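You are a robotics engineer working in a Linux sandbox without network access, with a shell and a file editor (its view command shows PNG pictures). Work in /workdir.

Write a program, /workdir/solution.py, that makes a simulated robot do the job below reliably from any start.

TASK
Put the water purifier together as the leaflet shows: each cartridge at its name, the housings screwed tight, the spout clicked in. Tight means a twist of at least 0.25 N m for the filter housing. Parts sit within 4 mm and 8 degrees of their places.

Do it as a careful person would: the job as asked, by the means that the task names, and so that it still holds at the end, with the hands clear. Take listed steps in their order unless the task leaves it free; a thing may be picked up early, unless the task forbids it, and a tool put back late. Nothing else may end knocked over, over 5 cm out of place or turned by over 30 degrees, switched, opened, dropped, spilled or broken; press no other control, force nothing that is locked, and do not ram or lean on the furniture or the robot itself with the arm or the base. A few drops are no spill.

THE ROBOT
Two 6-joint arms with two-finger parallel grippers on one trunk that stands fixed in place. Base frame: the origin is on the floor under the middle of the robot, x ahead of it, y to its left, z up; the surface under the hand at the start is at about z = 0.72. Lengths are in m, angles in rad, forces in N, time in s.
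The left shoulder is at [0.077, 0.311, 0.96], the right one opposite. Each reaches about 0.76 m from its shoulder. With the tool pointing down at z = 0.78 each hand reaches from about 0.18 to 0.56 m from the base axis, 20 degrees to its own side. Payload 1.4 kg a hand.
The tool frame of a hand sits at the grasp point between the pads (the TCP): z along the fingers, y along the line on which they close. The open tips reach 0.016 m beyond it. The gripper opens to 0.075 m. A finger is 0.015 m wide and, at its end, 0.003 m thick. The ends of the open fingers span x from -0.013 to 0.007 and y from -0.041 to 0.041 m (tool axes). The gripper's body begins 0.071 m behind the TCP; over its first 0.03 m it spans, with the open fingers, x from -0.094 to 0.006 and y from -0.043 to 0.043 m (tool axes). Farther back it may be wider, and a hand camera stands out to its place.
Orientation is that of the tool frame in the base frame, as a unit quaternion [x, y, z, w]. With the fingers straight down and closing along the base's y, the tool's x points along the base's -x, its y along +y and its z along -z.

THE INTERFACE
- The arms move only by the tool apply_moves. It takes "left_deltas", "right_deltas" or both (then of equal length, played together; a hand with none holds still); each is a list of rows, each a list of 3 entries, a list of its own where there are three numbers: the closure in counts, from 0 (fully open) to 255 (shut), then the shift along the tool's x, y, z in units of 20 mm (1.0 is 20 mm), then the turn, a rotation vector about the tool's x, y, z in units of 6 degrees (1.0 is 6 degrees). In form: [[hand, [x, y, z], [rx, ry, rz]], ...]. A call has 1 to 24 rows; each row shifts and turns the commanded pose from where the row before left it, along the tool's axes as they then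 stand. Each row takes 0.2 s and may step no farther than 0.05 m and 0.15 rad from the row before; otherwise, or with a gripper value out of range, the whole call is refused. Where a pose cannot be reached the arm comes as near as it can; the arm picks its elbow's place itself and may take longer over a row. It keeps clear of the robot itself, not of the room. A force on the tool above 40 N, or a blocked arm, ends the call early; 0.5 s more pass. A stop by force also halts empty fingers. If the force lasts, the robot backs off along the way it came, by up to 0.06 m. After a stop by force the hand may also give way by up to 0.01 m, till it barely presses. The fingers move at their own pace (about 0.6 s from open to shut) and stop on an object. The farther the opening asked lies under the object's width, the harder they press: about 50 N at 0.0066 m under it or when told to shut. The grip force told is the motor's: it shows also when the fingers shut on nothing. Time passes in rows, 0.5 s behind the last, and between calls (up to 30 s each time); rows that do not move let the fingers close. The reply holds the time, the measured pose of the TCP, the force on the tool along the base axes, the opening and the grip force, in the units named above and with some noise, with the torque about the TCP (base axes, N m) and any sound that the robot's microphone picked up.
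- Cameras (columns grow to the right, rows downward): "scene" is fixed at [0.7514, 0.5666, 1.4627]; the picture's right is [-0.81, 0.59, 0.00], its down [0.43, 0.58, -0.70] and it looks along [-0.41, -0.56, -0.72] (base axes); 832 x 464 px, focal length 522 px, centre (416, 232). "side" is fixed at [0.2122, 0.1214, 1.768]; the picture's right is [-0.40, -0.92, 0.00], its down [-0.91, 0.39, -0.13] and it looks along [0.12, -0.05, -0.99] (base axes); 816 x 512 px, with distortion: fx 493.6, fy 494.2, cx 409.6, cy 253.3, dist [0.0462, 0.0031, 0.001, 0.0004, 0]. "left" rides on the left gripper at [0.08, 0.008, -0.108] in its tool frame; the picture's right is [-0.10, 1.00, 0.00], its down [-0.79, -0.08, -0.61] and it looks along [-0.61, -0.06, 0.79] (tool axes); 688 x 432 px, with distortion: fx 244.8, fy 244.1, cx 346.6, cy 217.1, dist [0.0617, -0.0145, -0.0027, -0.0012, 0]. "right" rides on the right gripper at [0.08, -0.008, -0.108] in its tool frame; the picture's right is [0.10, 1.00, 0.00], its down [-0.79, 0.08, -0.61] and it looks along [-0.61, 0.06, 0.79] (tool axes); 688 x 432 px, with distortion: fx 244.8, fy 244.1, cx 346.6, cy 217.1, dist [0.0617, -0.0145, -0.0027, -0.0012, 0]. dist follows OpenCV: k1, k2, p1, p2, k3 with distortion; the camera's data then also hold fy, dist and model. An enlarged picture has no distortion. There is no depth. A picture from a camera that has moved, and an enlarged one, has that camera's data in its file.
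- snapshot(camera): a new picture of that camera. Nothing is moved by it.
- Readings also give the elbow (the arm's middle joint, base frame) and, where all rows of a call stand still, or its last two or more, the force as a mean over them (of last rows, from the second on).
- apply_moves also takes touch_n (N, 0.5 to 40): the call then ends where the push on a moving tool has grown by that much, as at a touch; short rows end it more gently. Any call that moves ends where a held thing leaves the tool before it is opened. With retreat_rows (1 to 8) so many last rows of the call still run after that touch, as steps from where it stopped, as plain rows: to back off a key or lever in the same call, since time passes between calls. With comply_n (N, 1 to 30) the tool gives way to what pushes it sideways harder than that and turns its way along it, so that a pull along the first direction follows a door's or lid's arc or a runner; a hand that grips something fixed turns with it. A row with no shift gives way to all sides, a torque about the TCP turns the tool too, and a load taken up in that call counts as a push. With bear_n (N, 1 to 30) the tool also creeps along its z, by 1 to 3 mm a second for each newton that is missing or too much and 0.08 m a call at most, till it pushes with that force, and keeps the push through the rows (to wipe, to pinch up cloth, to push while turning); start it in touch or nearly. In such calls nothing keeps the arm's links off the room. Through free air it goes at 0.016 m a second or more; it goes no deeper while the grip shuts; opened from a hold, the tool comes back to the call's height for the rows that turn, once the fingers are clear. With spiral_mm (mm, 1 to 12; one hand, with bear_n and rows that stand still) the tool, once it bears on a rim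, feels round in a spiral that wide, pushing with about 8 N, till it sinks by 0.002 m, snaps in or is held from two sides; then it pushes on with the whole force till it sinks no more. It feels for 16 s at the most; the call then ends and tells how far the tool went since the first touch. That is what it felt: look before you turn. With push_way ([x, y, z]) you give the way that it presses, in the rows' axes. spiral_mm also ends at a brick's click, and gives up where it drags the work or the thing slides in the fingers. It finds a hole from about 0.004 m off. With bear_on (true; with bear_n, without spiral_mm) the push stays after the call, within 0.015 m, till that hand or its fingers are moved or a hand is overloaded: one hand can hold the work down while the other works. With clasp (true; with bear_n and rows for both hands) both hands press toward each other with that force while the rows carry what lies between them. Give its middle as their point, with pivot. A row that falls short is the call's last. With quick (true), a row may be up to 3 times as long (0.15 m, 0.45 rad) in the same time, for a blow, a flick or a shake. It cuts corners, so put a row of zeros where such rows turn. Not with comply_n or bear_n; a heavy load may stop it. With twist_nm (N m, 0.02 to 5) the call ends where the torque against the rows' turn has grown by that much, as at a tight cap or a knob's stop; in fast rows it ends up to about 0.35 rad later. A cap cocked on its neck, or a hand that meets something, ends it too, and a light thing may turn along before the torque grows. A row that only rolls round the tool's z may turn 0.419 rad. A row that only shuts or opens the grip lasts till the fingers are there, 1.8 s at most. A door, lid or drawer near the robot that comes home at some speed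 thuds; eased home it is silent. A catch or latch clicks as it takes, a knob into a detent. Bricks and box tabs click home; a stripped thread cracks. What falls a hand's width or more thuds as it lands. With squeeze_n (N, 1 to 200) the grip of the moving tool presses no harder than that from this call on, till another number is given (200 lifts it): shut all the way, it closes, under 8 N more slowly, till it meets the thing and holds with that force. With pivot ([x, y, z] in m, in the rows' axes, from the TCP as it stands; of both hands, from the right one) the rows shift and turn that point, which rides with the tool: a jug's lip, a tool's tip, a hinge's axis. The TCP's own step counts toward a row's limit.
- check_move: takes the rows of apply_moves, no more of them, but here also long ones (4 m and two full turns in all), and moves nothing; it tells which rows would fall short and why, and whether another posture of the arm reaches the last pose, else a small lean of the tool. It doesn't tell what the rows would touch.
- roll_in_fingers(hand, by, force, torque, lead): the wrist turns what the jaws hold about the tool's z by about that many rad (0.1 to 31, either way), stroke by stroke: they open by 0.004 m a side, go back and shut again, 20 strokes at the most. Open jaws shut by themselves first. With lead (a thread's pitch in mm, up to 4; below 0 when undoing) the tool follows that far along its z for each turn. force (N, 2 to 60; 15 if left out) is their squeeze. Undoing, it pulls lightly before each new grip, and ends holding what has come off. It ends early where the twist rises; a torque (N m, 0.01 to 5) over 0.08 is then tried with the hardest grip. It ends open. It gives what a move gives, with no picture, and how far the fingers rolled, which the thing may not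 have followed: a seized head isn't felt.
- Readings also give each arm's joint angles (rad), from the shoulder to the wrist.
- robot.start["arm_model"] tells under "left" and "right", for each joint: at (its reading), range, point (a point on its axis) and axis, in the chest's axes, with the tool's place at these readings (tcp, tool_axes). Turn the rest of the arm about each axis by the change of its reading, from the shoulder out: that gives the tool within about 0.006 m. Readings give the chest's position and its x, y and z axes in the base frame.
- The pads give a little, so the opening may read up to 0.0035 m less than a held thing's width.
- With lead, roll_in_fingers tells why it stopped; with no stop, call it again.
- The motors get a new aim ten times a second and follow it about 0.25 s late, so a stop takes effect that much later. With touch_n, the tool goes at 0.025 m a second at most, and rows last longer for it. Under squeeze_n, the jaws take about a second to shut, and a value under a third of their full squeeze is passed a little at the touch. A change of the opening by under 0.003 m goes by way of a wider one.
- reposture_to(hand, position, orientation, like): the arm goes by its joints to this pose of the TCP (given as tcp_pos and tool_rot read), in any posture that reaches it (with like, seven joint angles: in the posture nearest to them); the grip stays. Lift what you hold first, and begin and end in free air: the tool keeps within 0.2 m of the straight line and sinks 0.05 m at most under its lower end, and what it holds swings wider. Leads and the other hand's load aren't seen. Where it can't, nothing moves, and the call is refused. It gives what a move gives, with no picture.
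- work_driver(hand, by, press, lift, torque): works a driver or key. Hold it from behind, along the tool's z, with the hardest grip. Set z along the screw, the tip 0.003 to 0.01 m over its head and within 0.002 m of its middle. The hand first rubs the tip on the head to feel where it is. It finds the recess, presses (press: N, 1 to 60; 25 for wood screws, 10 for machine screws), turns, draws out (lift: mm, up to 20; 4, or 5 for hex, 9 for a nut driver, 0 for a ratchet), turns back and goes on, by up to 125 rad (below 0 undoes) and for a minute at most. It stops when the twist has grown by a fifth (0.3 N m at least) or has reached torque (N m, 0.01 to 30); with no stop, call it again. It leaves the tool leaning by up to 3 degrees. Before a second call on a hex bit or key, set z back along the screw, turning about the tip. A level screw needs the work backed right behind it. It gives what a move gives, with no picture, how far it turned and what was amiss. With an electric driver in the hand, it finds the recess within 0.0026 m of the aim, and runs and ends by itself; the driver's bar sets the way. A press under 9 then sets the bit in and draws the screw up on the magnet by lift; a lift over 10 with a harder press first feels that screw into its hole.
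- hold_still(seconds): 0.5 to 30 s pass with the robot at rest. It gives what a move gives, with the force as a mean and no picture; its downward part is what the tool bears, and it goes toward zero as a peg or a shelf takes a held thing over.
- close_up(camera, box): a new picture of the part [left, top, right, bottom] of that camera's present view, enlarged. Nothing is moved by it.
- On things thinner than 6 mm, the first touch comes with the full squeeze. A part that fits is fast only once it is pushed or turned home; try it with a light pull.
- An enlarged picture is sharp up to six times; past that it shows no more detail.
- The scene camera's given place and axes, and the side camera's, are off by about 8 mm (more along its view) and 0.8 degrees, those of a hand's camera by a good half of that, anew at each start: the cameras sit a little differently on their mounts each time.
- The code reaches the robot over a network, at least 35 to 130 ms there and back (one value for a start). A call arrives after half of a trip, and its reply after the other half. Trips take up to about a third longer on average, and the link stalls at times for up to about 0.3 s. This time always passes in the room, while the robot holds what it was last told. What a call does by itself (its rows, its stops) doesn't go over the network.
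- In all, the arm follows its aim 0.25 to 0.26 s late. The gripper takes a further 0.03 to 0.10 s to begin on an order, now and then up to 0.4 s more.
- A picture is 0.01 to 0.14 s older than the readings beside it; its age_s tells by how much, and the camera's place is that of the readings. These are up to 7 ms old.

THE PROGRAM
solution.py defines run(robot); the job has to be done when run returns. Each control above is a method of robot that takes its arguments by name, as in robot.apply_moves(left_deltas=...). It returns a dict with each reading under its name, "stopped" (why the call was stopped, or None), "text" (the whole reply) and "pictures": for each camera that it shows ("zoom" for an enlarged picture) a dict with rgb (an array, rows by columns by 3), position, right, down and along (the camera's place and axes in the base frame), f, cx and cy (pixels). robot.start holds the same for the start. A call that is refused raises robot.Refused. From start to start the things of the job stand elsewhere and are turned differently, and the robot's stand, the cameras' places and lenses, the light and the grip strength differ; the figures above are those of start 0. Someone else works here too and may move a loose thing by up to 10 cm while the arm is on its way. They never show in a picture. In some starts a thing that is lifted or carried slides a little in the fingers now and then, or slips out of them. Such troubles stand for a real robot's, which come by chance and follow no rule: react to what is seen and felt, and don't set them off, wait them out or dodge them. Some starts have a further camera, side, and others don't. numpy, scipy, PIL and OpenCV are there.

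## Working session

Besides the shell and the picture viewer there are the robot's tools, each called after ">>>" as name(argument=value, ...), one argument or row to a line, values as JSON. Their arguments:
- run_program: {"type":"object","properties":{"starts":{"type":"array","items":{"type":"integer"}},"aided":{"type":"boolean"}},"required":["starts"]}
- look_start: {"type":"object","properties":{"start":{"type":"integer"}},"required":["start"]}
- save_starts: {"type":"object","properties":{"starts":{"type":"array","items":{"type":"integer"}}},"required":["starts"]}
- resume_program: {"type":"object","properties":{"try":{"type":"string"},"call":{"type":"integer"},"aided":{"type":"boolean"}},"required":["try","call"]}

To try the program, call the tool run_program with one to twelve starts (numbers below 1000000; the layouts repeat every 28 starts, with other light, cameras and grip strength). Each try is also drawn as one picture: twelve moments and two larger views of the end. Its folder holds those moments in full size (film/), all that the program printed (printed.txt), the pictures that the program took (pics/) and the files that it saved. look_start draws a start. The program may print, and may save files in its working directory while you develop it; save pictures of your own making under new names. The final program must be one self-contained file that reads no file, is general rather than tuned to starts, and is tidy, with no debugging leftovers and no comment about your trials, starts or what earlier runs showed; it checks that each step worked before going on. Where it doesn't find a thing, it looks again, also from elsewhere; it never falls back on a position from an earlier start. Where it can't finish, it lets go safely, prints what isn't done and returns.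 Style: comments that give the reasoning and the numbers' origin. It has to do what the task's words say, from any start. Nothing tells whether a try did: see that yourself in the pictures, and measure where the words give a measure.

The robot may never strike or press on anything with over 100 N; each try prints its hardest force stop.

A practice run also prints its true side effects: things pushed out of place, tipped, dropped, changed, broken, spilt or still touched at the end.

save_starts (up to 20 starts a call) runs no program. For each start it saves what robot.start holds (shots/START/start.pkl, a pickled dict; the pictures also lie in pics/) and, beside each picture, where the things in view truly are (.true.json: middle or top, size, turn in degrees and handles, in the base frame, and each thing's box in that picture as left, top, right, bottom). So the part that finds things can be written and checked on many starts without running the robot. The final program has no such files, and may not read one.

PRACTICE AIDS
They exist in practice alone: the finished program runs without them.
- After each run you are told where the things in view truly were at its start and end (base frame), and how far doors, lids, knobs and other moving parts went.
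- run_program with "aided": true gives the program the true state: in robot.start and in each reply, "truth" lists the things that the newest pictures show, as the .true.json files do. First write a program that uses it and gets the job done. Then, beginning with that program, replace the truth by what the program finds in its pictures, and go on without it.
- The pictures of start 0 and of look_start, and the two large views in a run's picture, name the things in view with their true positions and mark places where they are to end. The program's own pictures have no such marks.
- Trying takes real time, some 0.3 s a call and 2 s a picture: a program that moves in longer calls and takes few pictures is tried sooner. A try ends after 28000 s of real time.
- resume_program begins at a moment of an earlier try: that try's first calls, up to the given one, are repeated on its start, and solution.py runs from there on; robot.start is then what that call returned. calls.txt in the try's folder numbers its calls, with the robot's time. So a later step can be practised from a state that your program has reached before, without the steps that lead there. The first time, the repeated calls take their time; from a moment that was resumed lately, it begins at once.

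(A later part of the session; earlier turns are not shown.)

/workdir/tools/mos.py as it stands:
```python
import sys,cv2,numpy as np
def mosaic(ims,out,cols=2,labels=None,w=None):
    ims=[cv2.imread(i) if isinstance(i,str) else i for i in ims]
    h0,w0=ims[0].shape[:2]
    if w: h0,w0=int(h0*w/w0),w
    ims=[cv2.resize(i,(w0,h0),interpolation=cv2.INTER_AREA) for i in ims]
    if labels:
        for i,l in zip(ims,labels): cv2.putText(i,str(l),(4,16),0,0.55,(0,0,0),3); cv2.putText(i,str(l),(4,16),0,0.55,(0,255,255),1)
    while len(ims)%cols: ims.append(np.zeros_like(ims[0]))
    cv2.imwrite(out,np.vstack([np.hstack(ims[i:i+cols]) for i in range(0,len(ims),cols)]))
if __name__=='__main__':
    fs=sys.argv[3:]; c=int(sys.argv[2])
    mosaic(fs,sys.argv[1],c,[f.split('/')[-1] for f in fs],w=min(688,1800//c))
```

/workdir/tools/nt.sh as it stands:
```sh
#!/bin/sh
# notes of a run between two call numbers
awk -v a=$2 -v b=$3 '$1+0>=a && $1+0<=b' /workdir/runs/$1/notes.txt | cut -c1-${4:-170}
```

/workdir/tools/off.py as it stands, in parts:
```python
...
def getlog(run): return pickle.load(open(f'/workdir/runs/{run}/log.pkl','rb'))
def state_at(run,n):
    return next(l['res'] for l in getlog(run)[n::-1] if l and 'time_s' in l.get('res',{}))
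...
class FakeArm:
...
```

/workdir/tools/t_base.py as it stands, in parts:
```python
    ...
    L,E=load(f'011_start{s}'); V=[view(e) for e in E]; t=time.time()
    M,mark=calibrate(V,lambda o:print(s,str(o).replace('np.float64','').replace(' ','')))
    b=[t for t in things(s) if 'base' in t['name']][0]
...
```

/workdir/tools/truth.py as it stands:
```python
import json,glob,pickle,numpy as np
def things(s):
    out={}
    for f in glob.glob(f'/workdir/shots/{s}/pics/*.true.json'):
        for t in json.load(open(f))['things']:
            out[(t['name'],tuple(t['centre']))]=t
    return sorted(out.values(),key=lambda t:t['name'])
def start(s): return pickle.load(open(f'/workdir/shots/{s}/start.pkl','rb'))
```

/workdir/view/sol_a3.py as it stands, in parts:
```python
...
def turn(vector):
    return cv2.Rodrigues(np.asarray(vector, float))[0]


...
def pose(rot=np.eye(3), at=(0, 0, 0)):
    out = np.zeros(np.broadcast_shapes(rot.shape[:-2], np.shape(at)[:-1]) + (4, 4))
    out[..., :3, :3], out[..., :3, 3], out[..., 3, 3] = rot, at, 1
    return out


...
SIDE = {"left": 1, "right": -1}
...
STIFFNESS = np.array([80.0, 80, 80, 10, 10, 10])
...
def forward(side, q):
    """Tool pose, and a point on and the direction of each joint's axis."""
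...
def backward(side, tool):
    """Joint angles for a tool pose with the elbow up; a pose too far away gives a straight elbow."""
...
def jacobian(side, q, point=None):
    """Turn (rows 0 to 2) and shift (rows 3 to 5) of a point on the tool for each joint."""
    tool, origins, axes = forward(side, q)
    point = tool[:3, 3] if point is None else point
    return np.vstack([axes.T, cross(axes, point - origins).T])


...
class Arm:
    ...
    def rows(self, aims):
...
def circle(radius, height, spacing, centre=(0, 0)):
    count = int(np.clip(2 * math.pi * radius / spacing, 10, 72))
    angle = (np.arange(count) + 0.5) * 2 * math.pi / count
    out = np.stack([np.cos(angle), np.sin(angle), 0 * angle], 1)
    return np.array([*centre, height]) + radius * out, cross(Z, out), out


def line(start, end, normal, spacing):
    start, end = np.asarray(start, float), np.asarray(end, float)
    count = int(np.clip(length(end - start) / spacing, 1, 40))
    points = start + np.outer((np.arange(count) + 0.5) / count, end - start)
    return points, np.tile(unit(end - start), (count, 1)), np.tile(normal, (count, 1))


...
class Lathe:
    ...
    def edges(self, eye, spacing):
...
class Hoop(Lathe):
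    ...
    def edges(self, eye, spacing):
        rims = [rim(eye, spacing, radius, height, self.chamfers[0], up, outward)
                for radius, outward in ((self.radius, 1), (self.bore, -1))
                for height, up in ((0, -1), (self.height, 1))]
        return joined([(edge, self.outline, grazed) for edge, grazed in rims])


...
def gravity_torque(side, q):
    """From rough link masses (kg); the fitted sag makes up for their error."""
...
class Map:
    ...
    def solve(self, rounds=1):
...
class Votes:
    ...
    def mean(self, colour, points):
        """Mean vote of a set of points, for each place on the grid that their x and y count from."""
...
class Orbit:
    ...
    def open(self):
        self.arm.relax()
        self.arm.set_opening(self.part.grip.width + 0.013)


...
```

View /workdir/view/a.png

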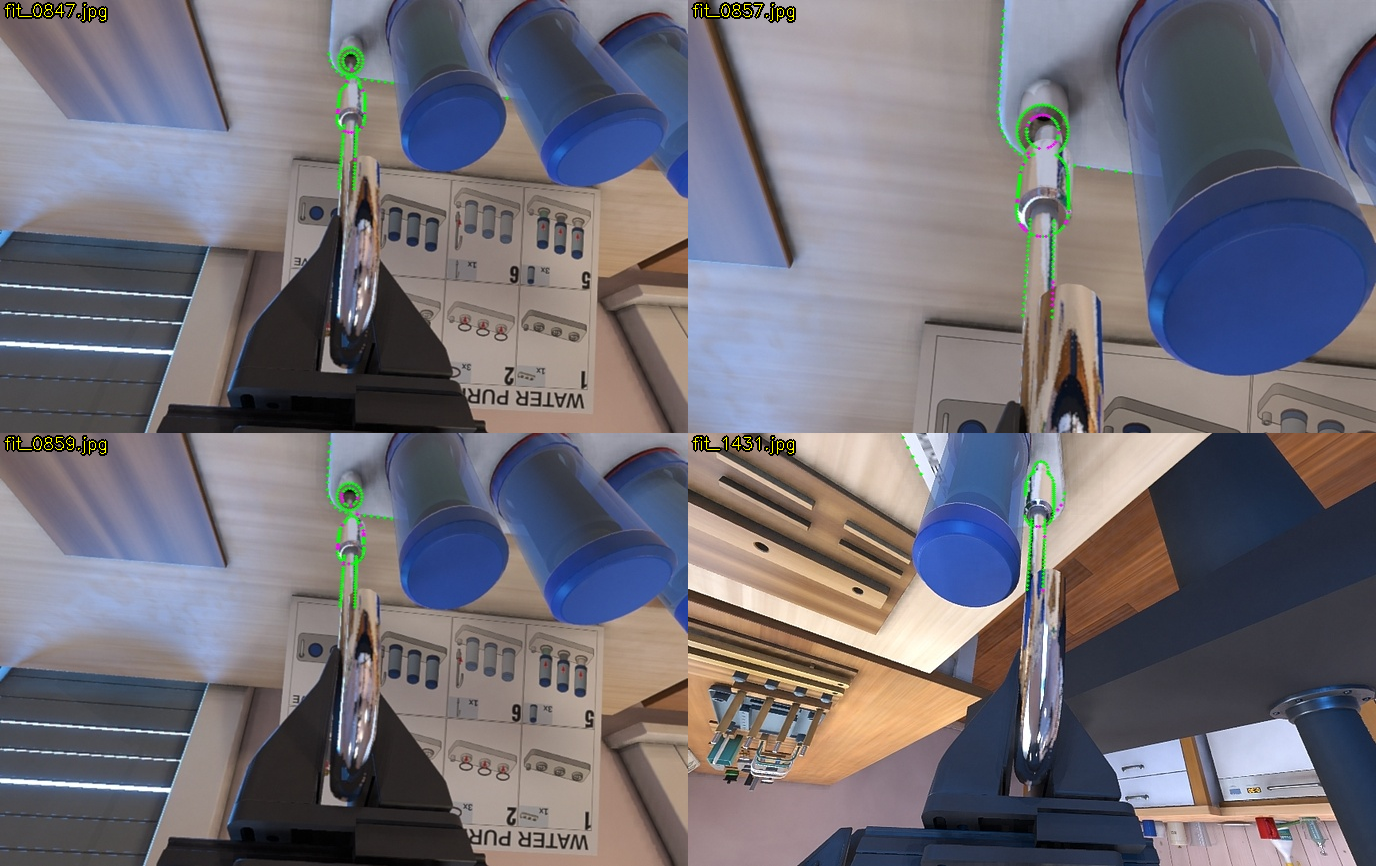

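```bash
cd /workdir; export OMP_NUM_THREADS=1; cat > tools/a4.py <<'E'
import re,glob,sys,numpy as np
for f in sorted(glob.glob('/workdir/runs/%s_*/notes.txt'%sys.argv[1])):
    R=[]; arm='?'
    for l in open(f):
        m=re.match(r'\d+ travel (\w+)',l)
        if m: arm=m.group(1)
        m=re.match(r'(\d+) settle \[(.*?)\] -> \[(.*?)\] \[(.*?)\] (\d+)',l)
        if m:
            a,b=[np.array(m.group(k).split(),float) for k in (2,3)]; R.append((arm,int(m.group(1)),np.hypot(*a[:2]),np.hypot(*b[:2]),b[2],int(m.group(5))))
    for arm in ('left','right'):
        A=np.array([r[1:] for r in R if r[0]==arm])
        if len(A): print(f.split('/')[-2],arm,len(A),'before %.1f after %.2f p90 %.2f calls %.1f'%(np.median(A[:,1]),np.median(A[:,2]),np.percentile(A[:,2],90),A[:,4].mean()),'8s:',[(int(a[0]),round(a[2],1),round(a[3],1)) for a in A if a[4]>=8])
E
python3 tools/a4.py 026 | sed 's/np.float64//g'
```

```text
026_start0 left 27 before 1.7 after 0.85 p90 1.57 calls 3.1 8s: []
026_start0 right 7 before 1.8 after 0.84 p90 1.95 calls 3.1 8s: [(305, (1.1), (-0.9))]
026_start11 left 14 before 1.1 after 0.66 p90 2.43 calls 2.7 8s: [(247, (2.7), (-1.2))]
026_start11 right 12 before 1.4 after 0.90 p90 1.91 calls 3.7 8s: [(89, (1.6), (0.9)), (208, (1.8), (1.7))]
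026_start5 left 47 before 1.4 after 0.92 p90 2.50 calls 4.1 8s: [(71, (1.7), (-1.2)), (130, (0.7), (0.4)), (161, (1.8), (-4.0)), (171, (0.9), (-1.1)), (206, (1.8), (-1.6)), (256, (3.4), (-0.5)), (265, (1.3), (-1.3)), (274, (2.8), (1.9)), (387, (0.3), (-0.7)), (1120, (2.7), (-1.2))]
026_start5 right 20 before 5.2 after 6.55 p90 11.95 calls 6.2 8s: [(639, (7.2), (-2.7)), (649, (6.8), (-0.9)), (659, (9.2), (-4.9)), (669, (6.9), (-4.4)), (679, (6.3), (-2.3)), (1066, (9.5), (5.6)), (1079, (2.6), (2.8)), (1426, (11.8), (2.6)), (1728, (13.0), (-6.7)), (1739, (11.2), (-13.3)), (1753, (11.1), (-12.0)), (1790, (14.2), (-13.0))]
026_start6 left 47 before 1.6 after 0.75 p90 1.83 calls 3.1 8s: [(430, (3.0), (-4.5)), (449, (1.1), (0.2))]
026_start6 right 4 before 1.2 after 0.84 p90 1.75 calls 5.2 8s: [(843, (0.7), (-4.8)), (856, (2.1), (1.0))]
```

```bash
cd /workdir; export OMP_NUM_THREADS=1; tools/nt.sh 026_start5 620 661 150 | grep -v surprise; cat > tools/a5.py <<'E'
exec(open('/workdir/tools/off.py').read())
np.set_printoptions(precision=1)
run,h,a,b=sys.argv[1],sys.argv[2],int(sys.argv[3]),int(sys.argv[4]); L=getlog(run); prev=None
for l in L[a:b+1]:
    if 'res' in l and 'time_s' in l['res']:
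        q=FakeArm(l['res'],h).q; rows=l['args'].get(h+'_deltas',[])
        print(l['n'],l['name'][:5],len(rows),'q',(q.round(3).tolist() if prev is None else (q-prev)*1e3),'F',np.array(l['res'][h+'_wrist_force']),'T',l['res'][h+'_torque'],[(np.array(r[1])*20).round(1).tolist() for r in rows[:2]] if len(rows)<3 else '',l['res']['stopped'] or '', [x for x in l['res']['text'].split('\n') if ':' not in x[:24]][:2]); prev=q
E
python3 tools/a5.py 026_start5 right 629 660 | cut -c1-230
```

```text
627 settle [ 0.  -3.4  3.7] -> [ 0.8 -2.3  0.9] [ 0.519  0.227 -0.522] 7
628 gripped housing 0.05 29.8
629 travel right 1 2 1 [0.407 0.028 0.984]
631 held housing (0.92 195 [-0.7  5.3  1.4  0.6 -0.2 -0.2])
631 observe base (0.9 74)
639 settle [ 1.1 -1.7  2.8] -> [-5.2 -5.  -2.7] [-0.685  0.722 -0.079] 8
640 held housing (0.71 162 [ 2.2 -5.1 -3.5 -0.7 -0.6 -0.3])
640 observe base (0.91 124)
640 ALIGN housing [ -5.7  -3.5 111.8] [0.439 0.517] 2
649 settle [-5.8 -3.7 -1.3] -> [-5.7 -3.7 -0.9] [-0.447  0.532  0.009] 8
650 held housing (0.75 170 [-1.6 -5.9  2.7 -0.2  0.5 -0. ])
650 observe base (0.93 127)
650 ALIGN housing [ -5.   -3.9 113.4] [0.254 0.165] 2
659 settle [-5.  -3.8 -0.3] -> [-6.9 -6.1 -4.9] [-0.98   0.97  -0.021] 8
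660 held housing (0.72 164 [ 0.9  1.6 -1.5 -0.1 -0.1  0.7])
660 observe base (0.92 138)
660 ALIGN housing [ -7.1  -6.3 107.8] [1.1 1.2] 2
629 apply 10 q [0.459, 0.084, 2.096, 0.578, 1.557, -0.112] F [-0.5  0.4 -4.2] T [0.07, -0.02, 0.01]   ["right joints allow a turn about the tool's z of: [2.269, -1.92]"]
630 apply 14 q [  301.1   625.4 -1281.    624.8    34.6    70.1] F [-0.7 -2.  -1.8] T [-0.04, 0.06, 0.07]   ["right joints allow a turn about the tool's z of: [2.094, -2.094]"]
632 apply 2 q [ 4.3  3.1 12.   0.9 -3.8  3.9] F [3.5 4.1 1.2] T [0.0, -0.01, -0.03] [[11.9, 12.3, 9.9], [-5.2, -11.6, -23.0]]  ["right joints allow a turn about the tool's z of: [2.094, -2.094]"]
633 apply 5 q [ 0.3  0.3  1.9 -0.3  4.9  0. ] F [-0.9 -0.7 -0.8] T [0.09, -0.02, 0.04]   ["right joints allow a turn about the tool's z of: [2.094, -2.094]"]
634 apply 5 q [-0.6 -0.3  0.   9.2  0.2  0.9] F [-5.4 -5.  -4.7] T [0.05, -0.05, 0.01]   ["right joints allow a turn about the tool's z of: [2.094, -2.094]"]
635 apply 5 q [-0.3  0.3 -8.7  0.2  0.1 -1. ] F [-0.2 -0.9  0.9] T [0.05, 0.04, -0.01]   ["right joints allow a turn about the tool's z of: [2.094, -2.094]"]
636 apply 5 q [ 0.4 -0.   3.8 -0.2 -0.2  0. ] F [1.7 0.5 1.3] T [0.0, 0.07, 0.02]   ["right joints allow a turn about the tool's z of: [2.094, -2.094]"]
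637 apply 5 q [ 0.1 -0.1  2.9 -0.  -0.   0. ] F [0.7 0.4 0.1] T [0.02, 0.06, -0.03]   ["right joints allow a turn about the tool's z of: [2.094, -2.094]"]
638 apply 5 q [-0.2  0.1  0.1  0.1  0.1  1. ] F [-3.6 -3.3 -4.3] T [0.06, 0.0, 0.04]   ["right joints allow a turn about the tool's z of: [2.094, -2.094]"]
639 apply 5 q [ 0.   0.1 -0.2 -0.3 -0.  -0. ] F [-2.  -2.4 -2.4] T [0.06, 0.01, 0.02]   ["right joints allow a turn about the tool's z of: [2.094, -2.094]"]
641 apply 3 q [-1.5 -0.1 -3.1  3.  -2.8 -1. ] F [-5.5 -4.2 -3.9] T [0.02, -0.05, -0.04]   ["right joints allow a turn about the tool's z of: [2.094, -1.92]"]
642 apply 5 q [ 0.4  1.  -1.9  0.8 -0.1  0. ] F [-5.5 -4.8 -3.8] T [0.01, -0.02, -0.05]   ["right joints allow a turn about the tool's z of: [2.094, -2.094]"]
643 apply 5 q [-0.1 -0.1 -0.2 -0.1  0.  -0. ] F [-4.8 -4.  -3.6] T [0.03, -0.08, -0.02]   ["right joints allow a turn about the tool's z of: [2.094, -2.094]"]
644 apply 5 q [-0.   0.1 -0.5  1.3  0.  -0. ] F [-5.3 -4.4 -3.6] T [0.02, -0.1, -0.01]   ["right joints allow a turn about the tool's z of: [2.094, -2.094]"]
645 apply 5 q [-0.1  0.7 -1.3  0.5  0.  -0. ] F [-4.9 -3.4 -4.1] T [0.02, -0.07, -0.01]   ["right joints allow a turn about the tool's z of: [2.094, -2.094]"]
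646 apply 5 q [-0.1 -0.1 -0.2 -0.1  0.  -0. ] F [-4.6 -4.  -3.9] T [0.05, -0.07, -0.06]   ["right joints allow a turn about the tool's z of: [2.094, -2.094]"]
647 apply 5 q [-0.1 -0.1  0.1  0.1  0.  -0. ] F [-5.  -4.3 -3.5] T [-0.02, -0.07, -0.06]   ["right joints allow a turn about the tool's z of: [2.094, -2.094]"]
648 apply 5 q [-0.1  0.2 -0.8  0.2  0.  -0. ] F [-4.2 -3.8 -4.3] T [0.04, -0.05, -0.03]   ["right joints allow a turn about the tool's z of: [2.094, -2.094]"]
649 apply 5 q [ 0.   0.3 -0.6  1.  -0.  -0. ] F [-4.2 -4.  -3.7] T [0.03, -0.06, -0.06]   ["right joints allow a turn about the tool's z of: [2.094, -2.094]"]
651 apply 3 q [-0.2  0.3 -1.3  0.7 -0.6  0.2] F [-4.9 -4.2 -3.7] T [0.07, -0.05, -0.05]   ["right joints allow a turn about the tool's z of: [2.094, -2.094]"]
652 apply 5 q [ -0.5   3.5 -21.5  19.4   0.2  -0. ] F [-6.8 -5.7 -4.9] T [-0.02, -0.04, -0.03]   ["right joints allow a turn about the tool's z of: [2.094, -2.094]"]
653 apply 5 q [ 0.3  3.2 -3.6 -0.3 -0.1  0. ] F [-7.6 -6.3 -5.5] T [0.03, -0.05, -0.03]   ["right joints allow a turn about the tool's z of: [2.094, -2.094]"]
654 apply 5 q [ -0.2   5.4 -12.3   1.3   0.1  -2. ] F [-1.  -0.8  0. ] T [-0.01, -0.02, -0.01]   ["right joints allow a turn about the tool's z of: [2.094, -2.094]"]
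655 apply 2 q [-0.6  4.8 21.3  0.5  0.2  1.9] F [5.4 6.4 2.3] T [-0.02, 0.05, -0.02] [[-3.5, -0.1, 13.7], [3.0, -0.4, -25.5]]  ["right joints allow a turn about the tool's z of: [2.094, -2.094]"]
656 apply 5 q [ 1.8 -0.1  4.  -4.9  2.1 -0. ] F [-3.  -3.4 -2.2] T [-0.04, 0.01, 0.03]   ["right joints allow a turn about the tool's z of: [2.094, -2.094]"]
657 apply 5 q [ 0.1 -0.2 -0.2 -0.1 -0.   0. ] F [-1.7 -2.8 -2.7] T [-0.03, 0.02, 0.03]   ["right joints allow a turn about the tool's z of: [2.094, -2.094]"]
658 apply 5 q [-0.3 -0.1 -0.2 -0.1  0.1 -0. ] F [-3.1 -2.5 -3.5] T [-0.07, -0.01, 0.01]   ["right joints allow a turn about the tool's z of: [2.094, -2.094]"]
659 apply 5 q [ 0.2  0.7 -0.8 -0.  -0.1  0. ] F [-1.7 -1.2 -1.6] T [-0.07, 0.04, 0.01]   ["right joints allow a turn about the tool's z of: [2.094, -2.094]"]
```

```bash
cd /workdir; export OMP_NUM_THREADS=1; cat > tools/a5.py <<'E'
exec(open('/workdir/tools/off.py').read())
np.set_printoptions(precision=0,suppress=True)
def track(run,h):
    L=getlog(run); sd=SIDE[h]; T=forward(sd,FakeArm(L[0]['res'],h).q)[0]; prev=None
    for l in L[1:]:
        if 'res' in l and 'time_s' in l['res']:
            r=l['res']; q=FakeArm(r,h).q; rows=l['args'].get(h+'_deltas',[])
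            for row in rows: T=T@pose(turn(np.array(row[2])*math.radians(6)),np.array(row[1])*.02)
            if rows and 'commanded pose is now' in r['text'] or l['name']=='reposture_to' and l['args']['hand']==h: T=forward(sd,q)[0]
            tau=-jacobian(sd,q).T@np.concatenate([r[h+'_torque'],r[h+'_wrist_force']])
            if rows and prev is not None: yield l,q,q-prev,backward(sd,T)-q,tau/STIFFNESS
            prev=q
if __name__=='__main__':
  for l,q,dq,lag,t in track(sys.argv[1],sys.argv[2]):
    if int(sys.argv[3])<=l['n']<=int(sys.argv[4]): print(l['n'],len(l['args'][sys.argv[2]+'_deltas']),'dq',dq*1e3,'lag',lag*1e3,'tau/K',t*1e3, q.round(2).tolist() if abs(dq).max()>.1 else '')
E
python3 tools/a5.py 026_start5 right 612 660 | cut -c1-230
```

```text
612 2 dq [ 0. -1.  5. -1.  2. -0.] lag [  4.  12. -32.  16.  -4.   7.] tau/K [ -1.  16.  24. 160.  -4.  30.] 
613 24 dq [ -18.   -0.   31. -203.  169. 1645.] lag [ -2.   5. -51.  10.  14.  19.] tau/K [  1.   5.  14. 112.   6.   9.] [0.6, 1.02, 0.84, 1.06, 1.58, -0.1]
614 10 dq [ -2. -90. -82. 175.  -2.  -2.] lag [ -2.  -1. -78.  42.  11.  11.] tau/K [ -7. -10.  -1.  50.  27.  -5.] [0.6, 0.93, 0.76, 1.23, 1.58, -0.1]
616 12 dq [-145. -942. 1413. -662.  -21.  -47.] lag [  3.  -2.  10. -33. -17.  -1.] tau/K [ -1.   5.  20. 100.   3.  -5.] [0.45, -0.01, 2.17, 0.57, 1.56, -0.15]
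618 12 dq [   9.  177.   48. -209.    6.   28.] lag [ 17.  42.   1. -25.  20.  27.] tau/K [ 0.  9.  9. 22. -2.  9.] [0.46, 0.17, 2.22, 0.36, 1.57, -0.12]
619 7 dq [  1.  38.  -0. -42.  -2.   3.] lag [ 17.  44. -30. -29.  14.  25.] tau/K [  1.   1. -11. -73.  -4.  10.] 
620 3 dq [ 0.  2. -1. -1.  2.  0.] lag [ 17.  42. -29. -30.  21.  25.] tau/K [  2.  -6. -16. -81.  -7.   6.] 
621 2 dq [  6.   3.  -2. -12.  -2.   9.] lag [ 0. -0. -6.  6.  2. -0.] tau/K [ -2.   5.  19. 104.  10.  -5.] 
622 2 dq [-0. -2. -0.  9.  0. -0.] lag [ 3.  5. -7. -9.  2.  5.] tau/K [-2. -3.  5. 42. 11. -5.] 
623 2 dq [-0.  1. -1. -0.  3. -2.] lag [ 4.  1. -7. -3. -1.  7.] tau/K [-7.  2. 12. 72. 29. -7.] 
624 2 dq [-0.  9. -4.  1.  0.  0.] lag [ 4. -6. -3. -3.  1.  5.] tau/K [-5. -2.  7. 54. 19. -7.] 
625 2 dq [-5. -4.  1.  9. -8.  0.] lag [  7.   2.  -7. -10.   5.   5.] tau/K [-3. -1. 11. 68. 15. -3.] 
626 2 dq [-1.  7. -0. -9. 10.  0.] lag [ 5. -4. -5.  1. -5.  5.] tau/K [-3. -4.  6. 53. 10. -6.] 
627 2 dq [ -3.   0.   0.   0. -12.  -0.] lag [ 5. -2. -5. -3.  7.  5.] tau/K [  3.  -4.   7.  59. -12.   2.] 
628 2 dq [-0. -1.  0.  0.  0. -0.] lag [ 5. -1. -6. -3.  7.  5.] tau/K [-1.  3.  7. 31.  5. -5.] 
629 10 dq [  -2. -138. -119.  263.    0.   -2.] lag [  5.  -6. -36.   3.   6.   5.] tau/K [ -2. -16. -15. -22.  16.  -4.] [0.46, 0.08, 2.1, 0.58, 1.56, -0.11]
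630 14 dq [  301.   625. -1281.   625.    35.    70.] lag [  8.  52. -57.  -2.  16.  16.] tau/K [  5. -11. -12. -62. -12.  10.] [0.76, 0.71, 0.82, 1.2, 1.59, -0.04]
632 2 dq [ 4.  3. 12.  1. -4.  4.] lag [ -0.  -0. -22.   0.   4.   3.] tau/K [ -3.   5.  16. 135.   8.  -4.] 
633 5 dq [ 0.  0.  2. -0.  5.  0.] lag [ -1.  36. -53.  25.  18.   3.] tau/K [ -1.  -3.  -4. -24.   8.   1.] 
634 5 dq [-1. -0.  0.  9.  0.  1.] lag [ -0.  36. -53.  16.   9.   2.] tau/K [  -0.  -24.  -32. -192.    3.   -1.] 
635 5 dq [-0.  0. -9.  0.  0. -1.] lag [  0.  36. -44.   7.   9.   3.] tau/K [  3.   6.   2. -13.  -4.  -1.] 
636 5 dq [ 0. -0.  4. -0. -0.  0.] lag [ -0.  36. -48.   7.   9.   3.] tau/K [ 5.  6.  7. 39. -9.  4.] 
637 5 dq [ 0. -0.  3. -0. -0.  0.] lag [ -0.  36. -51.   7.   9.   3.] tau/K [ 2. -0.  2. 16.  1. -4.] 
638 5 dq [-0.  0.  0.  0.  0.  1.] lag [ -0.  36. -51.   7.   9.   2.] tau/K [  -1.  -23.  -26. -134.    8.    0.] 
639 5 dq [ 0.  0. -0. -0. -0. -0.] lag [ -0.  36. -51.   7.   9.   2.] tau/K [  2. -12. -15. -83.   0.   1.] 
641 3 dq [-2. -0. -3.  3. -3. -1.] lag [ -6.  44. -60.  23. -19. -10.] tau/K [  -4.  -20.  -28. -179.   10.   -8.] 
642 5 dq [ 0.  1. -2.  1. -0.  0.] lag [ -1.  43. -58.  22.  -9.  -2.] tau/K [  -1.  -19.  -29. -191.    3.   -7.] 
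643 5 dq [-0. -0. -0. -0.  0. -0.] lag [ -1.  44. -58.  23.  -9.  -2.] tau/K [  -2.  -18.  -25. -159.    4.   -4.] 
644 5 dq [-0.  0. -0.  1.  0. -0.] lag [ -1.  43. -58.  21.  -9.  -2.] tau/K [  -2.  -17.  -27. -174.    3.   -2.] 
645 5 dq [-0.  1. -1.  0.  0. -0.] lag [ -1.  43. -57.  21.  -9.  -2.] tau/K [  -5.  -21.  -27. -155.   13.   -5.] 
646 5 dq [-0. -0. -0. -0.  0. -0.] lag [ -0.  43. -56.  21.  -9.  -2.] tau/K [  -1.  -19.  -26. -157.    2.   -8.] 
647 5 dq [-0. -0.  0.  0.  0. -0.] lag [ -0.  43. -57.  21.  -9.  -2.] tau/K [  -1.  -17.  -26. -171.   -2.   -6.] 
648 5 dq [-0.  0. -1.  0.  0. -0.] lag [ -0.  43. -56.  21.  -9.  -2.] tau/K [  -0.  -22.  -27. -151.    2.   -5.] 
649 5 dq [ 0.  0. -1.  1. -0. -0.] lag [ -0.  42. -55.  20.  -9.  -2.] tau/K [   1.  -19.  -25. -151.   -3.   -6.] 
651 3 dq [-0.  0. -1.  1. -1.  0.] lag [ -1.  56. -77.  36.  -8.  -3.] tau/K [  -1.  -18.  -26. -164.    6.   -8.] 
652 5 dq [ -1.   3. -22.  19.   0.  -0.] lag [ -0.  52. -56.  16.  -8.  -2.] tau/K [  -3.  -25.  -36. -235.    5.   -5.] 
653 5 dq [ 0.  3. -4. -0. -0.  0.] lag [ -0.  49. -52.   8.  -8.  -2.] tau/K [  -3.  -27.  -40. -257.   10.   -7.] 
654 5 dq [ -0.   5. -12.   1.   0.  -2.] lag [ -0.  44. -40.   6.  -8.   0.] tau/K [ -0.   1.  -3. -30.  -1.  -1.] 
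655 2 dq [-1.  5. 21.  1.  0.  2.] lag [  3.  -2. -32.  -3.  -0.   3.] tau/K [ -6.  10.  25. 205.  17.  -5.] 
656 5 dq [ 2. -0.  4. -5.  2. -0.] lag [  1.  39. -65.   1.  -2.   3.] tau/K [   2.  -12.  -18. -122.   -7.    4.] 
657 5 dq [ 0. -0. -0. -0. -0.  0.] lag [  1.  39. -65.   2.  -2.   3.] tau/K [  5. -15. -17. -92. -13.   6.] 
658 5 dq [-0. -0. -0. -0.  0. -0.] lag [  1.  39. -65.   2.  -2.   3.] tau/K [  -2.  -20.  -22. -115.    1.    1.] 
659 5 dq [ 0.  1. -1. -0. -0.  0.] lag [  1.  39. -64.   2.  -2.   3.] tau/K [ -2. -10. -11. -64.   4.   0.] 
```

```bash
cd /workdir; export OMP_NUM_THREADS=1; cat > tools/a6.py <<'E'
__name__='x'; exec(open('/workdir/tools/a5.py').read())
import matplotlib; matplotlib.use('Agg'); import matplotlib.pyplot as plt
fig,ax=plt.subplots(4,4,figsize=(16,11)); D={}
for k,run in enumerate(('026_start0','026_start11','026_start5','026_start6')):
  for h,c in (('left','b'),('right','r')):
    R=[]
    for l,q,dq,lag,t in track(run,h):
        rows=l['args'][h+'_deltas']
        if len(l['args'])>1 or len(rows)<6 or any(rows[-1][1]) and abs(np.array(rows[-1][1])).max()>1e-6 or l['res']['stopped']: continue
        R.append(np.concatenate([q,dq,lag,gravity_torque(SIDE[h],q)]))
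    R=np.array(R); D[run,h]=R
    for j,(jj,xx) in enumerate(((1,19),(2,20),(2,2),(3,21))):
        s=abs(R[:,6+jj])>.03; ax[k,j].plot(R[s,xx],R[s,12+jj]*1e3,c+'.'); ax[k,j].set_title(f'{run} j{jj} vs {xx}'); ax[k,j].grid(True)
plt.tight_layout(); plt.savefig('view/a.png',dpi=80); pickle.dump(D,open('view/lagD.pkl','wb'))
E
python3 tools/a6.py
```

```text
Traceback (most recent call last):
  File "/workdir/tools/a6.py", line 2, in <module>
    import matplotlib; matplotlib.use('Agg'); import matplotlib.pyplot as plt
    ^^^^^^^^^^^^^^^^^
ModuleNotFoundError: No module named 'matplotlib'
```

View /workdir/view/a.png

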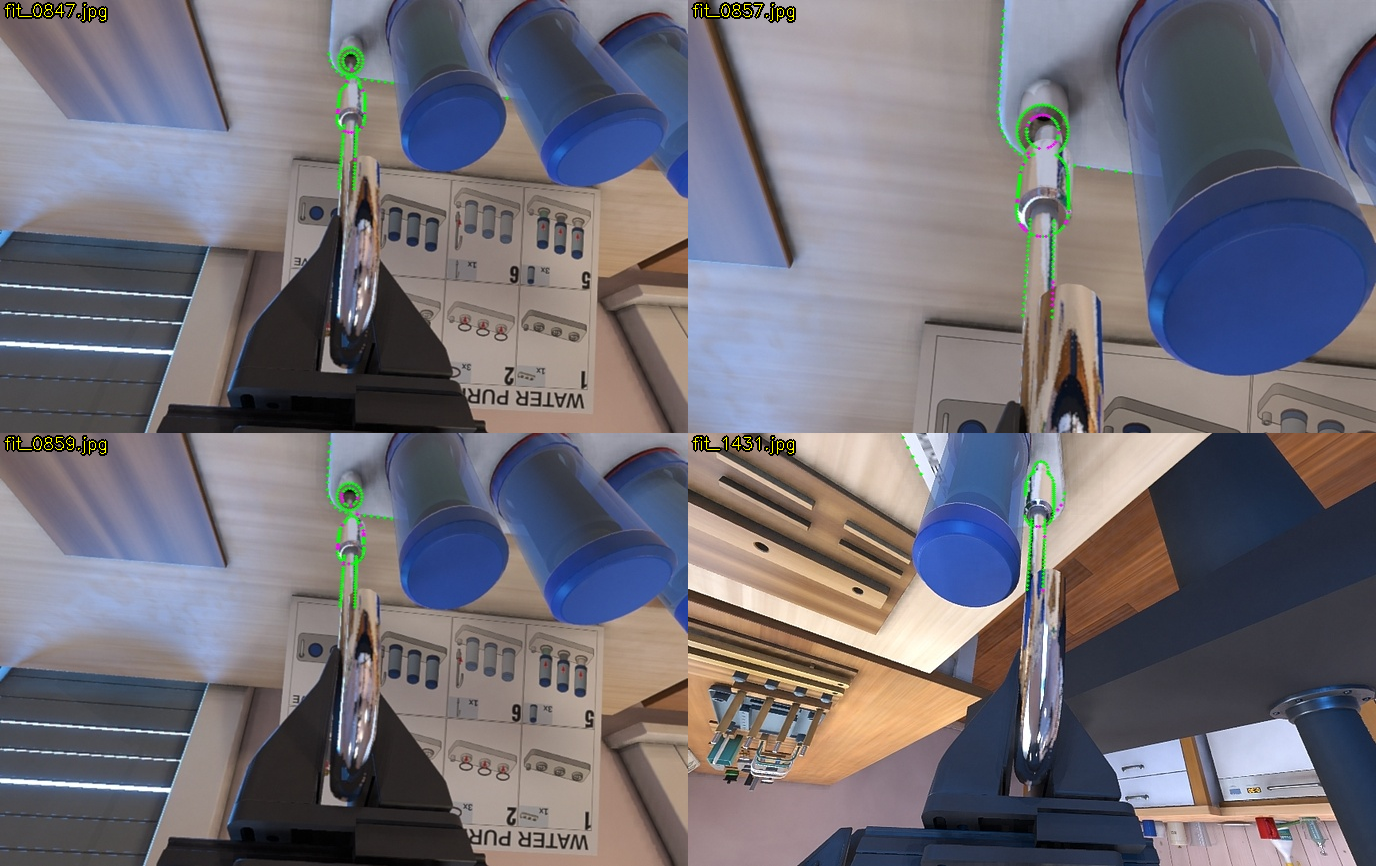

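```bash
cd /workdir; export OMP_NUM_THREADS=1; cat > tools/a6.py <<'E'
__name__='x'; exec(open('/workdir/tools/a5.py').read())
D={}; ims=[]
def plot(sets,xr,yr,title):
    im=np.full((230,340,3),255,np.uint8); f=lambda x,y:(int((x-xr[0])/(xr[1]-xr[0])*340),int(230-(y-yr[0])/(yr[1]-yr[0])*230))
    for y in range(-80,81,20): cv2.line(im,f(xr[0],y),f(xr[1],y),(200,)*3 if y else (0,0,0))
    for x,y,c in sets:
        for a,b in zip(x,y): cv2.circle(im,f(a,b),2,c,-1)
    cv2.putText(im,title+str(xr),(3,12),0,.4,(0,0,0)); cv2.rectangle(im,(0,0),(339,229),(0,0,0)); return im
for k,run in enumerate(sys.argv[1:]):
  for h,c in (('left','b'),('right','r')):
    R=[]
    for l,q,dq,lag,t in track(run,h):
        rows=l['args'][h+'_deltas']
        if len(l['args'])>1 or len(rows)<6 or abs(np.array(rows[-1][1])).max()>1e-6 or l['res']['stopped']: continue
        R.append(np.concatenate([q,dq,lag,gravity_torque(SIDE[h],q)]))
    D[run,h]=np.array(R)
  row=[]
  for jj,xx,xr in ((1,19,(0,14)),(2,20,(0,7)),(2,2,(.4,2.8)),(3,21,(-1,2))):
    row.append(plot([(R[abs(R[:,6+jj])>.03,xx],R[abs(R[:,6+jj])>.03,12+jj]*1e3,c) for R,c in ((D[run,'left'],(255,0,0)),(D[run,'right'],(0,0,255)))],xr,(-85,85),f'{run} j{jj} vs {xx}'))
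  ims.append(np.hstack(row))
cv2.imwrite('view/a.png',np.vstack(ims)); pickle.dump(D,open('view/lagD.pkl','wb'))
E
python3 tools/a6.py 026_start0 026_start11 026_start5 026_start6
```

```text
(no output)
```

View /workdir/view/a.png

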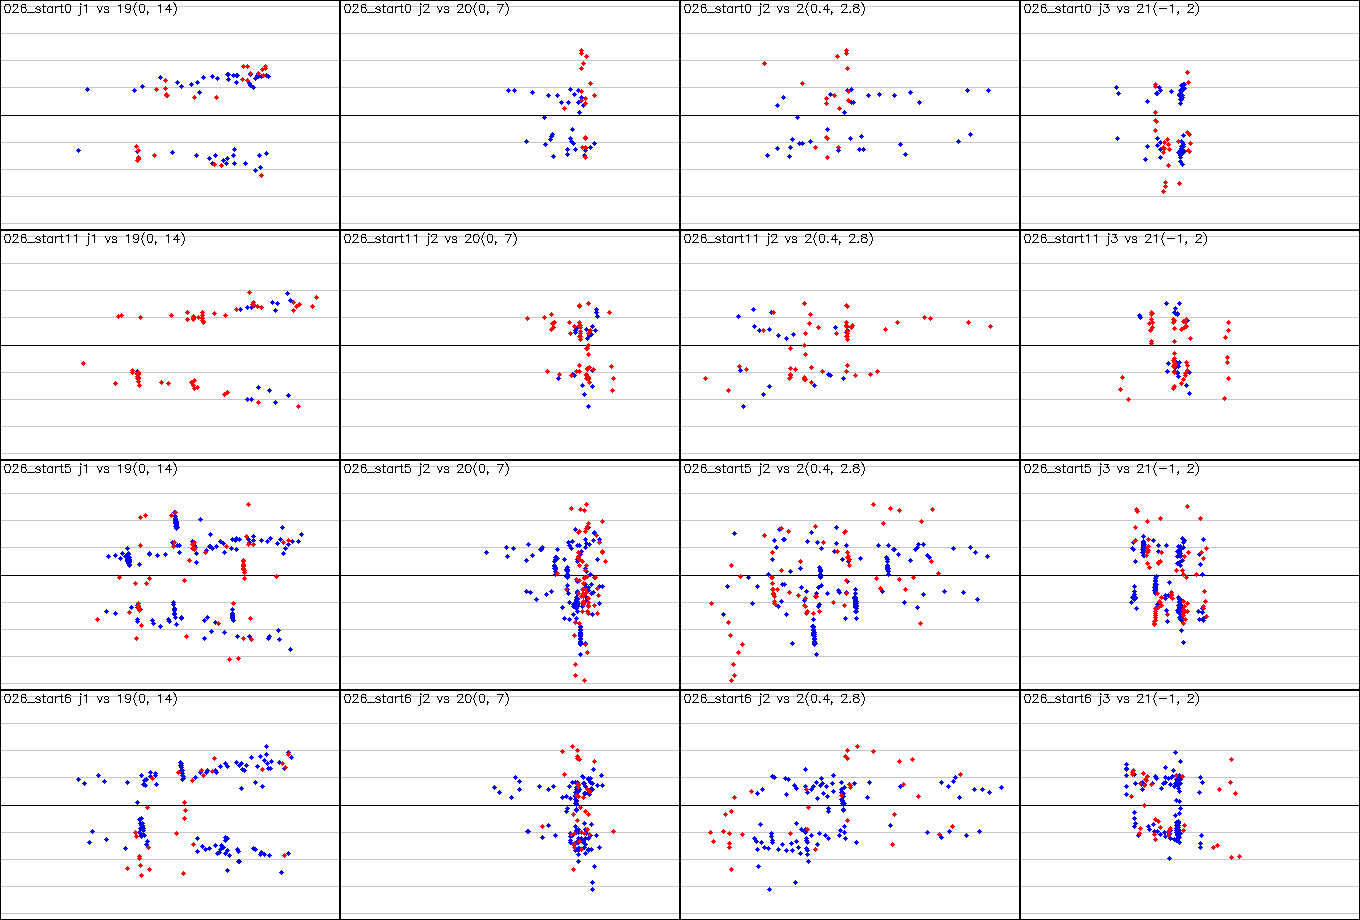

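```bash
cd /workdir; export OMP_NUM_THREADS=1; sed -i "s/if rows and 'commanded pose is now' in r\['text'\] or l\['name'\]=='reposture_to' and l\['args'\]\['hand'\]==h: T=forward(sd,q)\[0\]/if 'commanded pose is now' in r['text']: T=forward(sd,q)[0]\n            if l['name']=='reposture_to' and l['args']['hand']==h: o=np.array(l['args']['orientation']); T=pose(turn(unit(o[:3])*2*math.atan2(length(o[:3]),o[3])),l['args']['position'])/" tools/a5.py; python3 tools/a6.py 026_start0 026_start11 026_start5 026_start6; grep -h STOPPED runs/026_start6/notes.txt | cut -c1-100;  grep -h STOPPED runs/026_start5/notes.txt | cut -c1-60 | head -5
```

```text
403 STOPPED apply_moves stopped in row 20 (right hand): the torque grew by the amount asked; the com
520 STOPPED apply_moves stopped in row 6 (left hand): the torque grew by the amount asked; the comma
537 STOPPED apply_moves stopped in row 9 (left hand): the torque grew by the amount asked; the comma
769 STOPPED apply_moves stopped in row 10 (left hand): the torque grew by the amount asked; the comm
795 STOPPED apply_moves stopped in row 4 (left hand): the torque grew by the amount asked; the comma
747 STOPPED apply_moves stopped in row 4 (left hand): the to
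773 STOPPED apply_moves stopped in row 15 (left hand): the t
789 STOPPED apply_moves stopped in row 5 (left hand): the to
815 STOPPED apply_moves stopped in row 5 (left hand): the to
831 STOPPED apply_moves stopped in row 8 (left hand): the to
```

View /workdir/view/a.png

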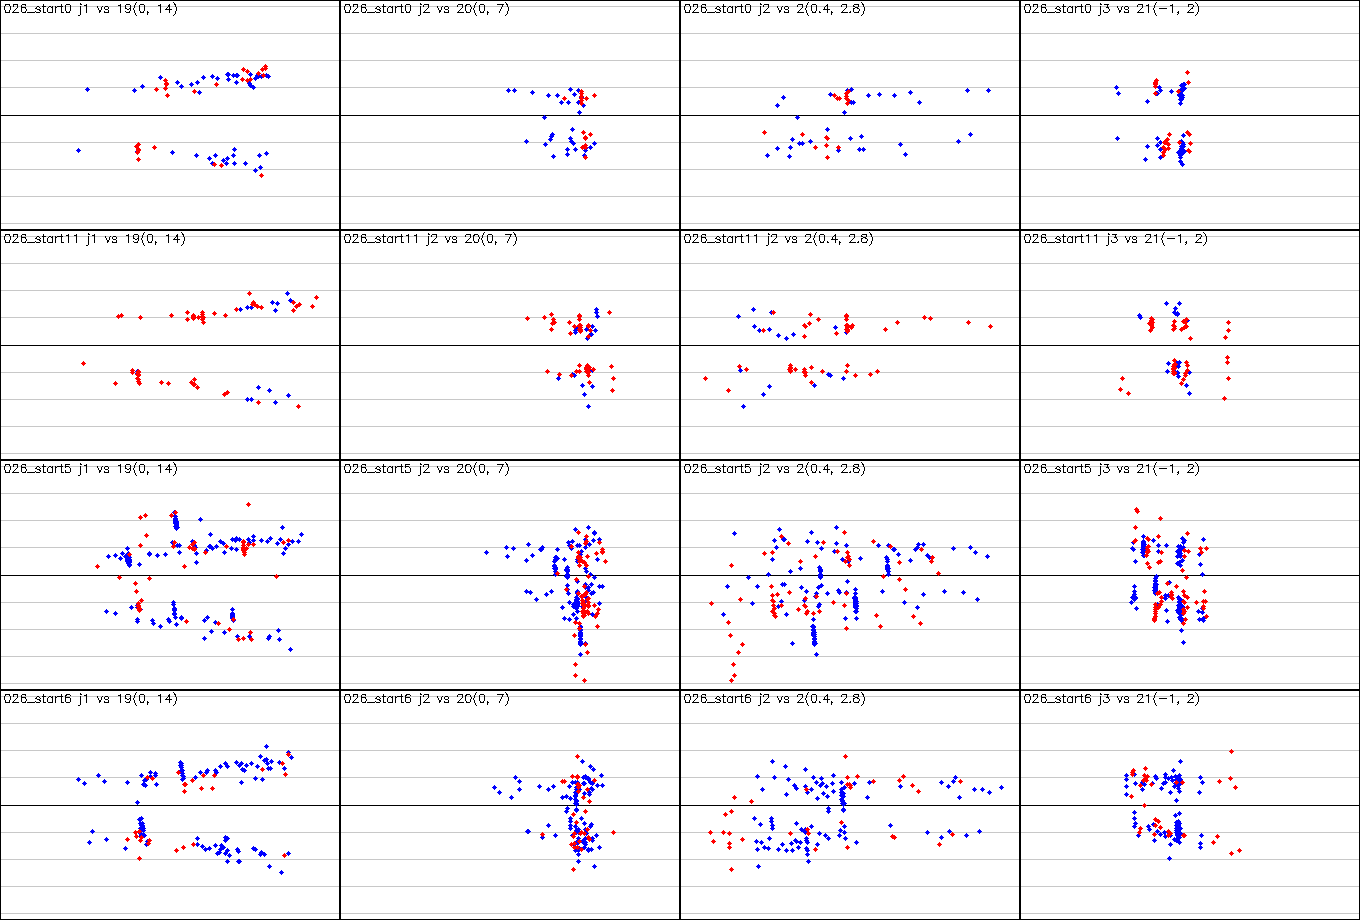

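```bash
cd /workdir; export OMP_NUM_THREADS=1; cat > tools/a7.py <<'E'
__name__='x'; exec(open('/workdir/tools/a5.py').read())
np.set_printoptions(precision=1)
for run in sys.argv[1:]:
  L=getlog(run)
  for i,l in enumerate(L):
    if l['name']=='reposture_to': print('repo',l['n'],round(l['res']['time_s']-state_at(run,i-1)['time_s'],1),round(l['wall'],1),end='; ')
  print()
  for h in SIDE:
    R=[];sd=SIDE[h]
    for l,q,dq,lag,t in track(run,h):
        rows=l['args'][h+'_deltas']
        if len(l['args'])>1 or len(rows)<6 or abs(np.array(rows[-1][1])).max()>1e-6 or l['res']['stopped']: continue
        Ji=np.linalg.inv(jacobian(sd,q,np.array([.35,.1*sd,.85]))); g=abs(gravity_torque(sd,q))
        for j in range(6):
            if abs(dq[j])>.03 : R.append((l['n'],j,np.sign(dq[j]),lag[j],g[j],Ji[j]))
    ns=np.array([r[0] for r in R]); k=max(1,len(R)//70); edges=np.quantile(ns,np.linspace(0,1,k+1)); w=np.clip(np.searchsorted(edges,ns)-1,0,k-1)
    A=np.zeros((len(R),8+6*k)); b=np.array([r[3] for r in R])
    for i,(n,j,s,lag,g,Ji) in enumerate(R):
        A[i,j]=s; A[i,6]=s*(g-7)*(j==1); A[i,7]=s*(g-4)*(j==2); A[i,8+6*w[i]:14+6*w[i]]=Ji
    W=np.ones(len(b))
    for it in range(6):
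        x=np.linalg.solve(A.T*W@A+np.diag([1e-3]*8+[.3,.3,.3,1,1,1]*k),A.T*W@b); r=A@x-b; W=1/(1+(r/.006)**2)
    print(run,h,'lag',x[:8]*1e3,'res %.1f'%(np.median(abs(r))*1e3))
    for i in range(k): print('    ',int(edges[i]),int(edges[i+1]),x[8+6*i:14+6*i]*1e3)
E
python3 tools/a7.py 026_start0 026_start11 026_start5 026_start6 | cut -c1-200
```

```text
repo 352 0.8 1.6; repo 375 0.8 1.2; repo 433 0.8 1.0; 
026_start0 left lag [ 2.4 25.4 16.8 21.3 14.  12.8  1.6  1.2] res 2.8
     22 138 [-3.6 -9.3 -1.7  0.6 -1.9  1.4]
     138 236 [-1.9 -7.  -1.3  1.6 -0.9  1.2]
026_start0 right lag [ 9.8 25.1 12.3 23.3 16.4 12.5  2.8  3.4] res 2.3
     19 434 [ 2.4 -5.6 -0.1  1.   0.7  2.1]
repo 274 0.8 1.0; repo 348 0.8 1.0; repo 424 0.8 0.8; repo 508 0.7 0.8; repo 559 0.8 0.9; 
026_start11 left lag [ 4.7 22.6 26.7 21.1 16.9 13.4  2.7 -9.3] res 2.9
     139 271 [ 0.2 -6.6 -1.2  1.5  0.3  2.2]
026_start11 right lag [ 7.7 22.8 18.9 16.9 17.4 14.2  2.2 -1.9] res 2.1
     19 190 [ 2.2 -5.5 -0.   1.1 -0.2  1.3]
     190 397 [-1.2 -3.3  0.4  0.8 -0.2  0.6]
     397 561 [-3.1 -5.1 -0.3  1.  -0.5  0.6]

026_start5 left lag [ 5.9 24.2 15.9 18.7 18.3 15.9  2.6  1.1] res 2.2
     24 115 [-0.2 -5.8 -4.1 -0.9 -0.2  1.8]
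     115 228 [-2.2 -7.8 -5.  -0.9 -0.8  2. ]
     228 364 [-2.9 -5.6  0.9  0.5 -1.   1.9]
     364 725 [ 1.2 -4.9  0.8 -1.4  0.1  0.1]
     725 1109 [ -5.3 -12.6 -30.1   6.    2.7   2.3]
     1109 1444 [ -1.9  -6.4 -31.3   1.4  -1.2   2.1]
     1444 1506 [ -1.4  -5.6 -28.4   2.   -1.5   1.7]
     1506 1564 [ -1.3  -4.4 -28.    1.7  -1.6   1.8]
     1564 1626 [ -2.2  -4.2 -28.5   1.4  -2.1   2.6]
     1626 1682 [ -3.3  -3.8 -28.5   1.   -2.4   2.3]
     1682 1778 [ -4.4  -5.  -28.8   1.6  -2.9   2.7]
026_start5 right lag [ 5.9 21.2  7.2 19.6 19.5 14.6  0.7 12. ] res 2.8
     19 493 [-0.8 -5.4  1.   0.9 -0.1  1.7]
     493 630 [ 0.5 -7.  -4.   2.2  2.2 -0.2]
     630 1470 [ 1.7 -2.2  1.6  0.3  0.8  0.1]
     1470 1798 [ 0.9  0.2  5.5  0.6 -0.6  1.6]

026_start6 left lag [ 7.  25.1 16.1 18.3 15.6 15.2  2.   3.4] res 2.7
     19 106 [-1.7 -6.2 -2.2  0.8 -0.8  1.4]
     106 195 [ 0.6 -7.8 -3.5  1.5 -0.8  1.3]
     195 302 [-0.  -7.9 -1.9  1.3 -1.2  1.3]
     302 466 [-2.1 -5.5  1.8  1.2 -0.5  1.3]
     466 598 [-13.2   6.2  -9.7  -3.5  -3.5   2.4]
     598 671 [ 1.2 -3.7 -6.2  0.4  1.2  2. ]
     671 830 [-1.5 -8.6 -9.6  1.7 -0.   1.9]
026_start6 right lag [ 6.6 22.9 21.4 19.7  4.4 17.8  2.2 -2.1] res 2.9
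     22 552 [ -9.3 -12.7  -2.3   3.3  -2.6   1.2]
     552 870 [ 5.8 -9.   4.3  1.   1.6  3.1]
```

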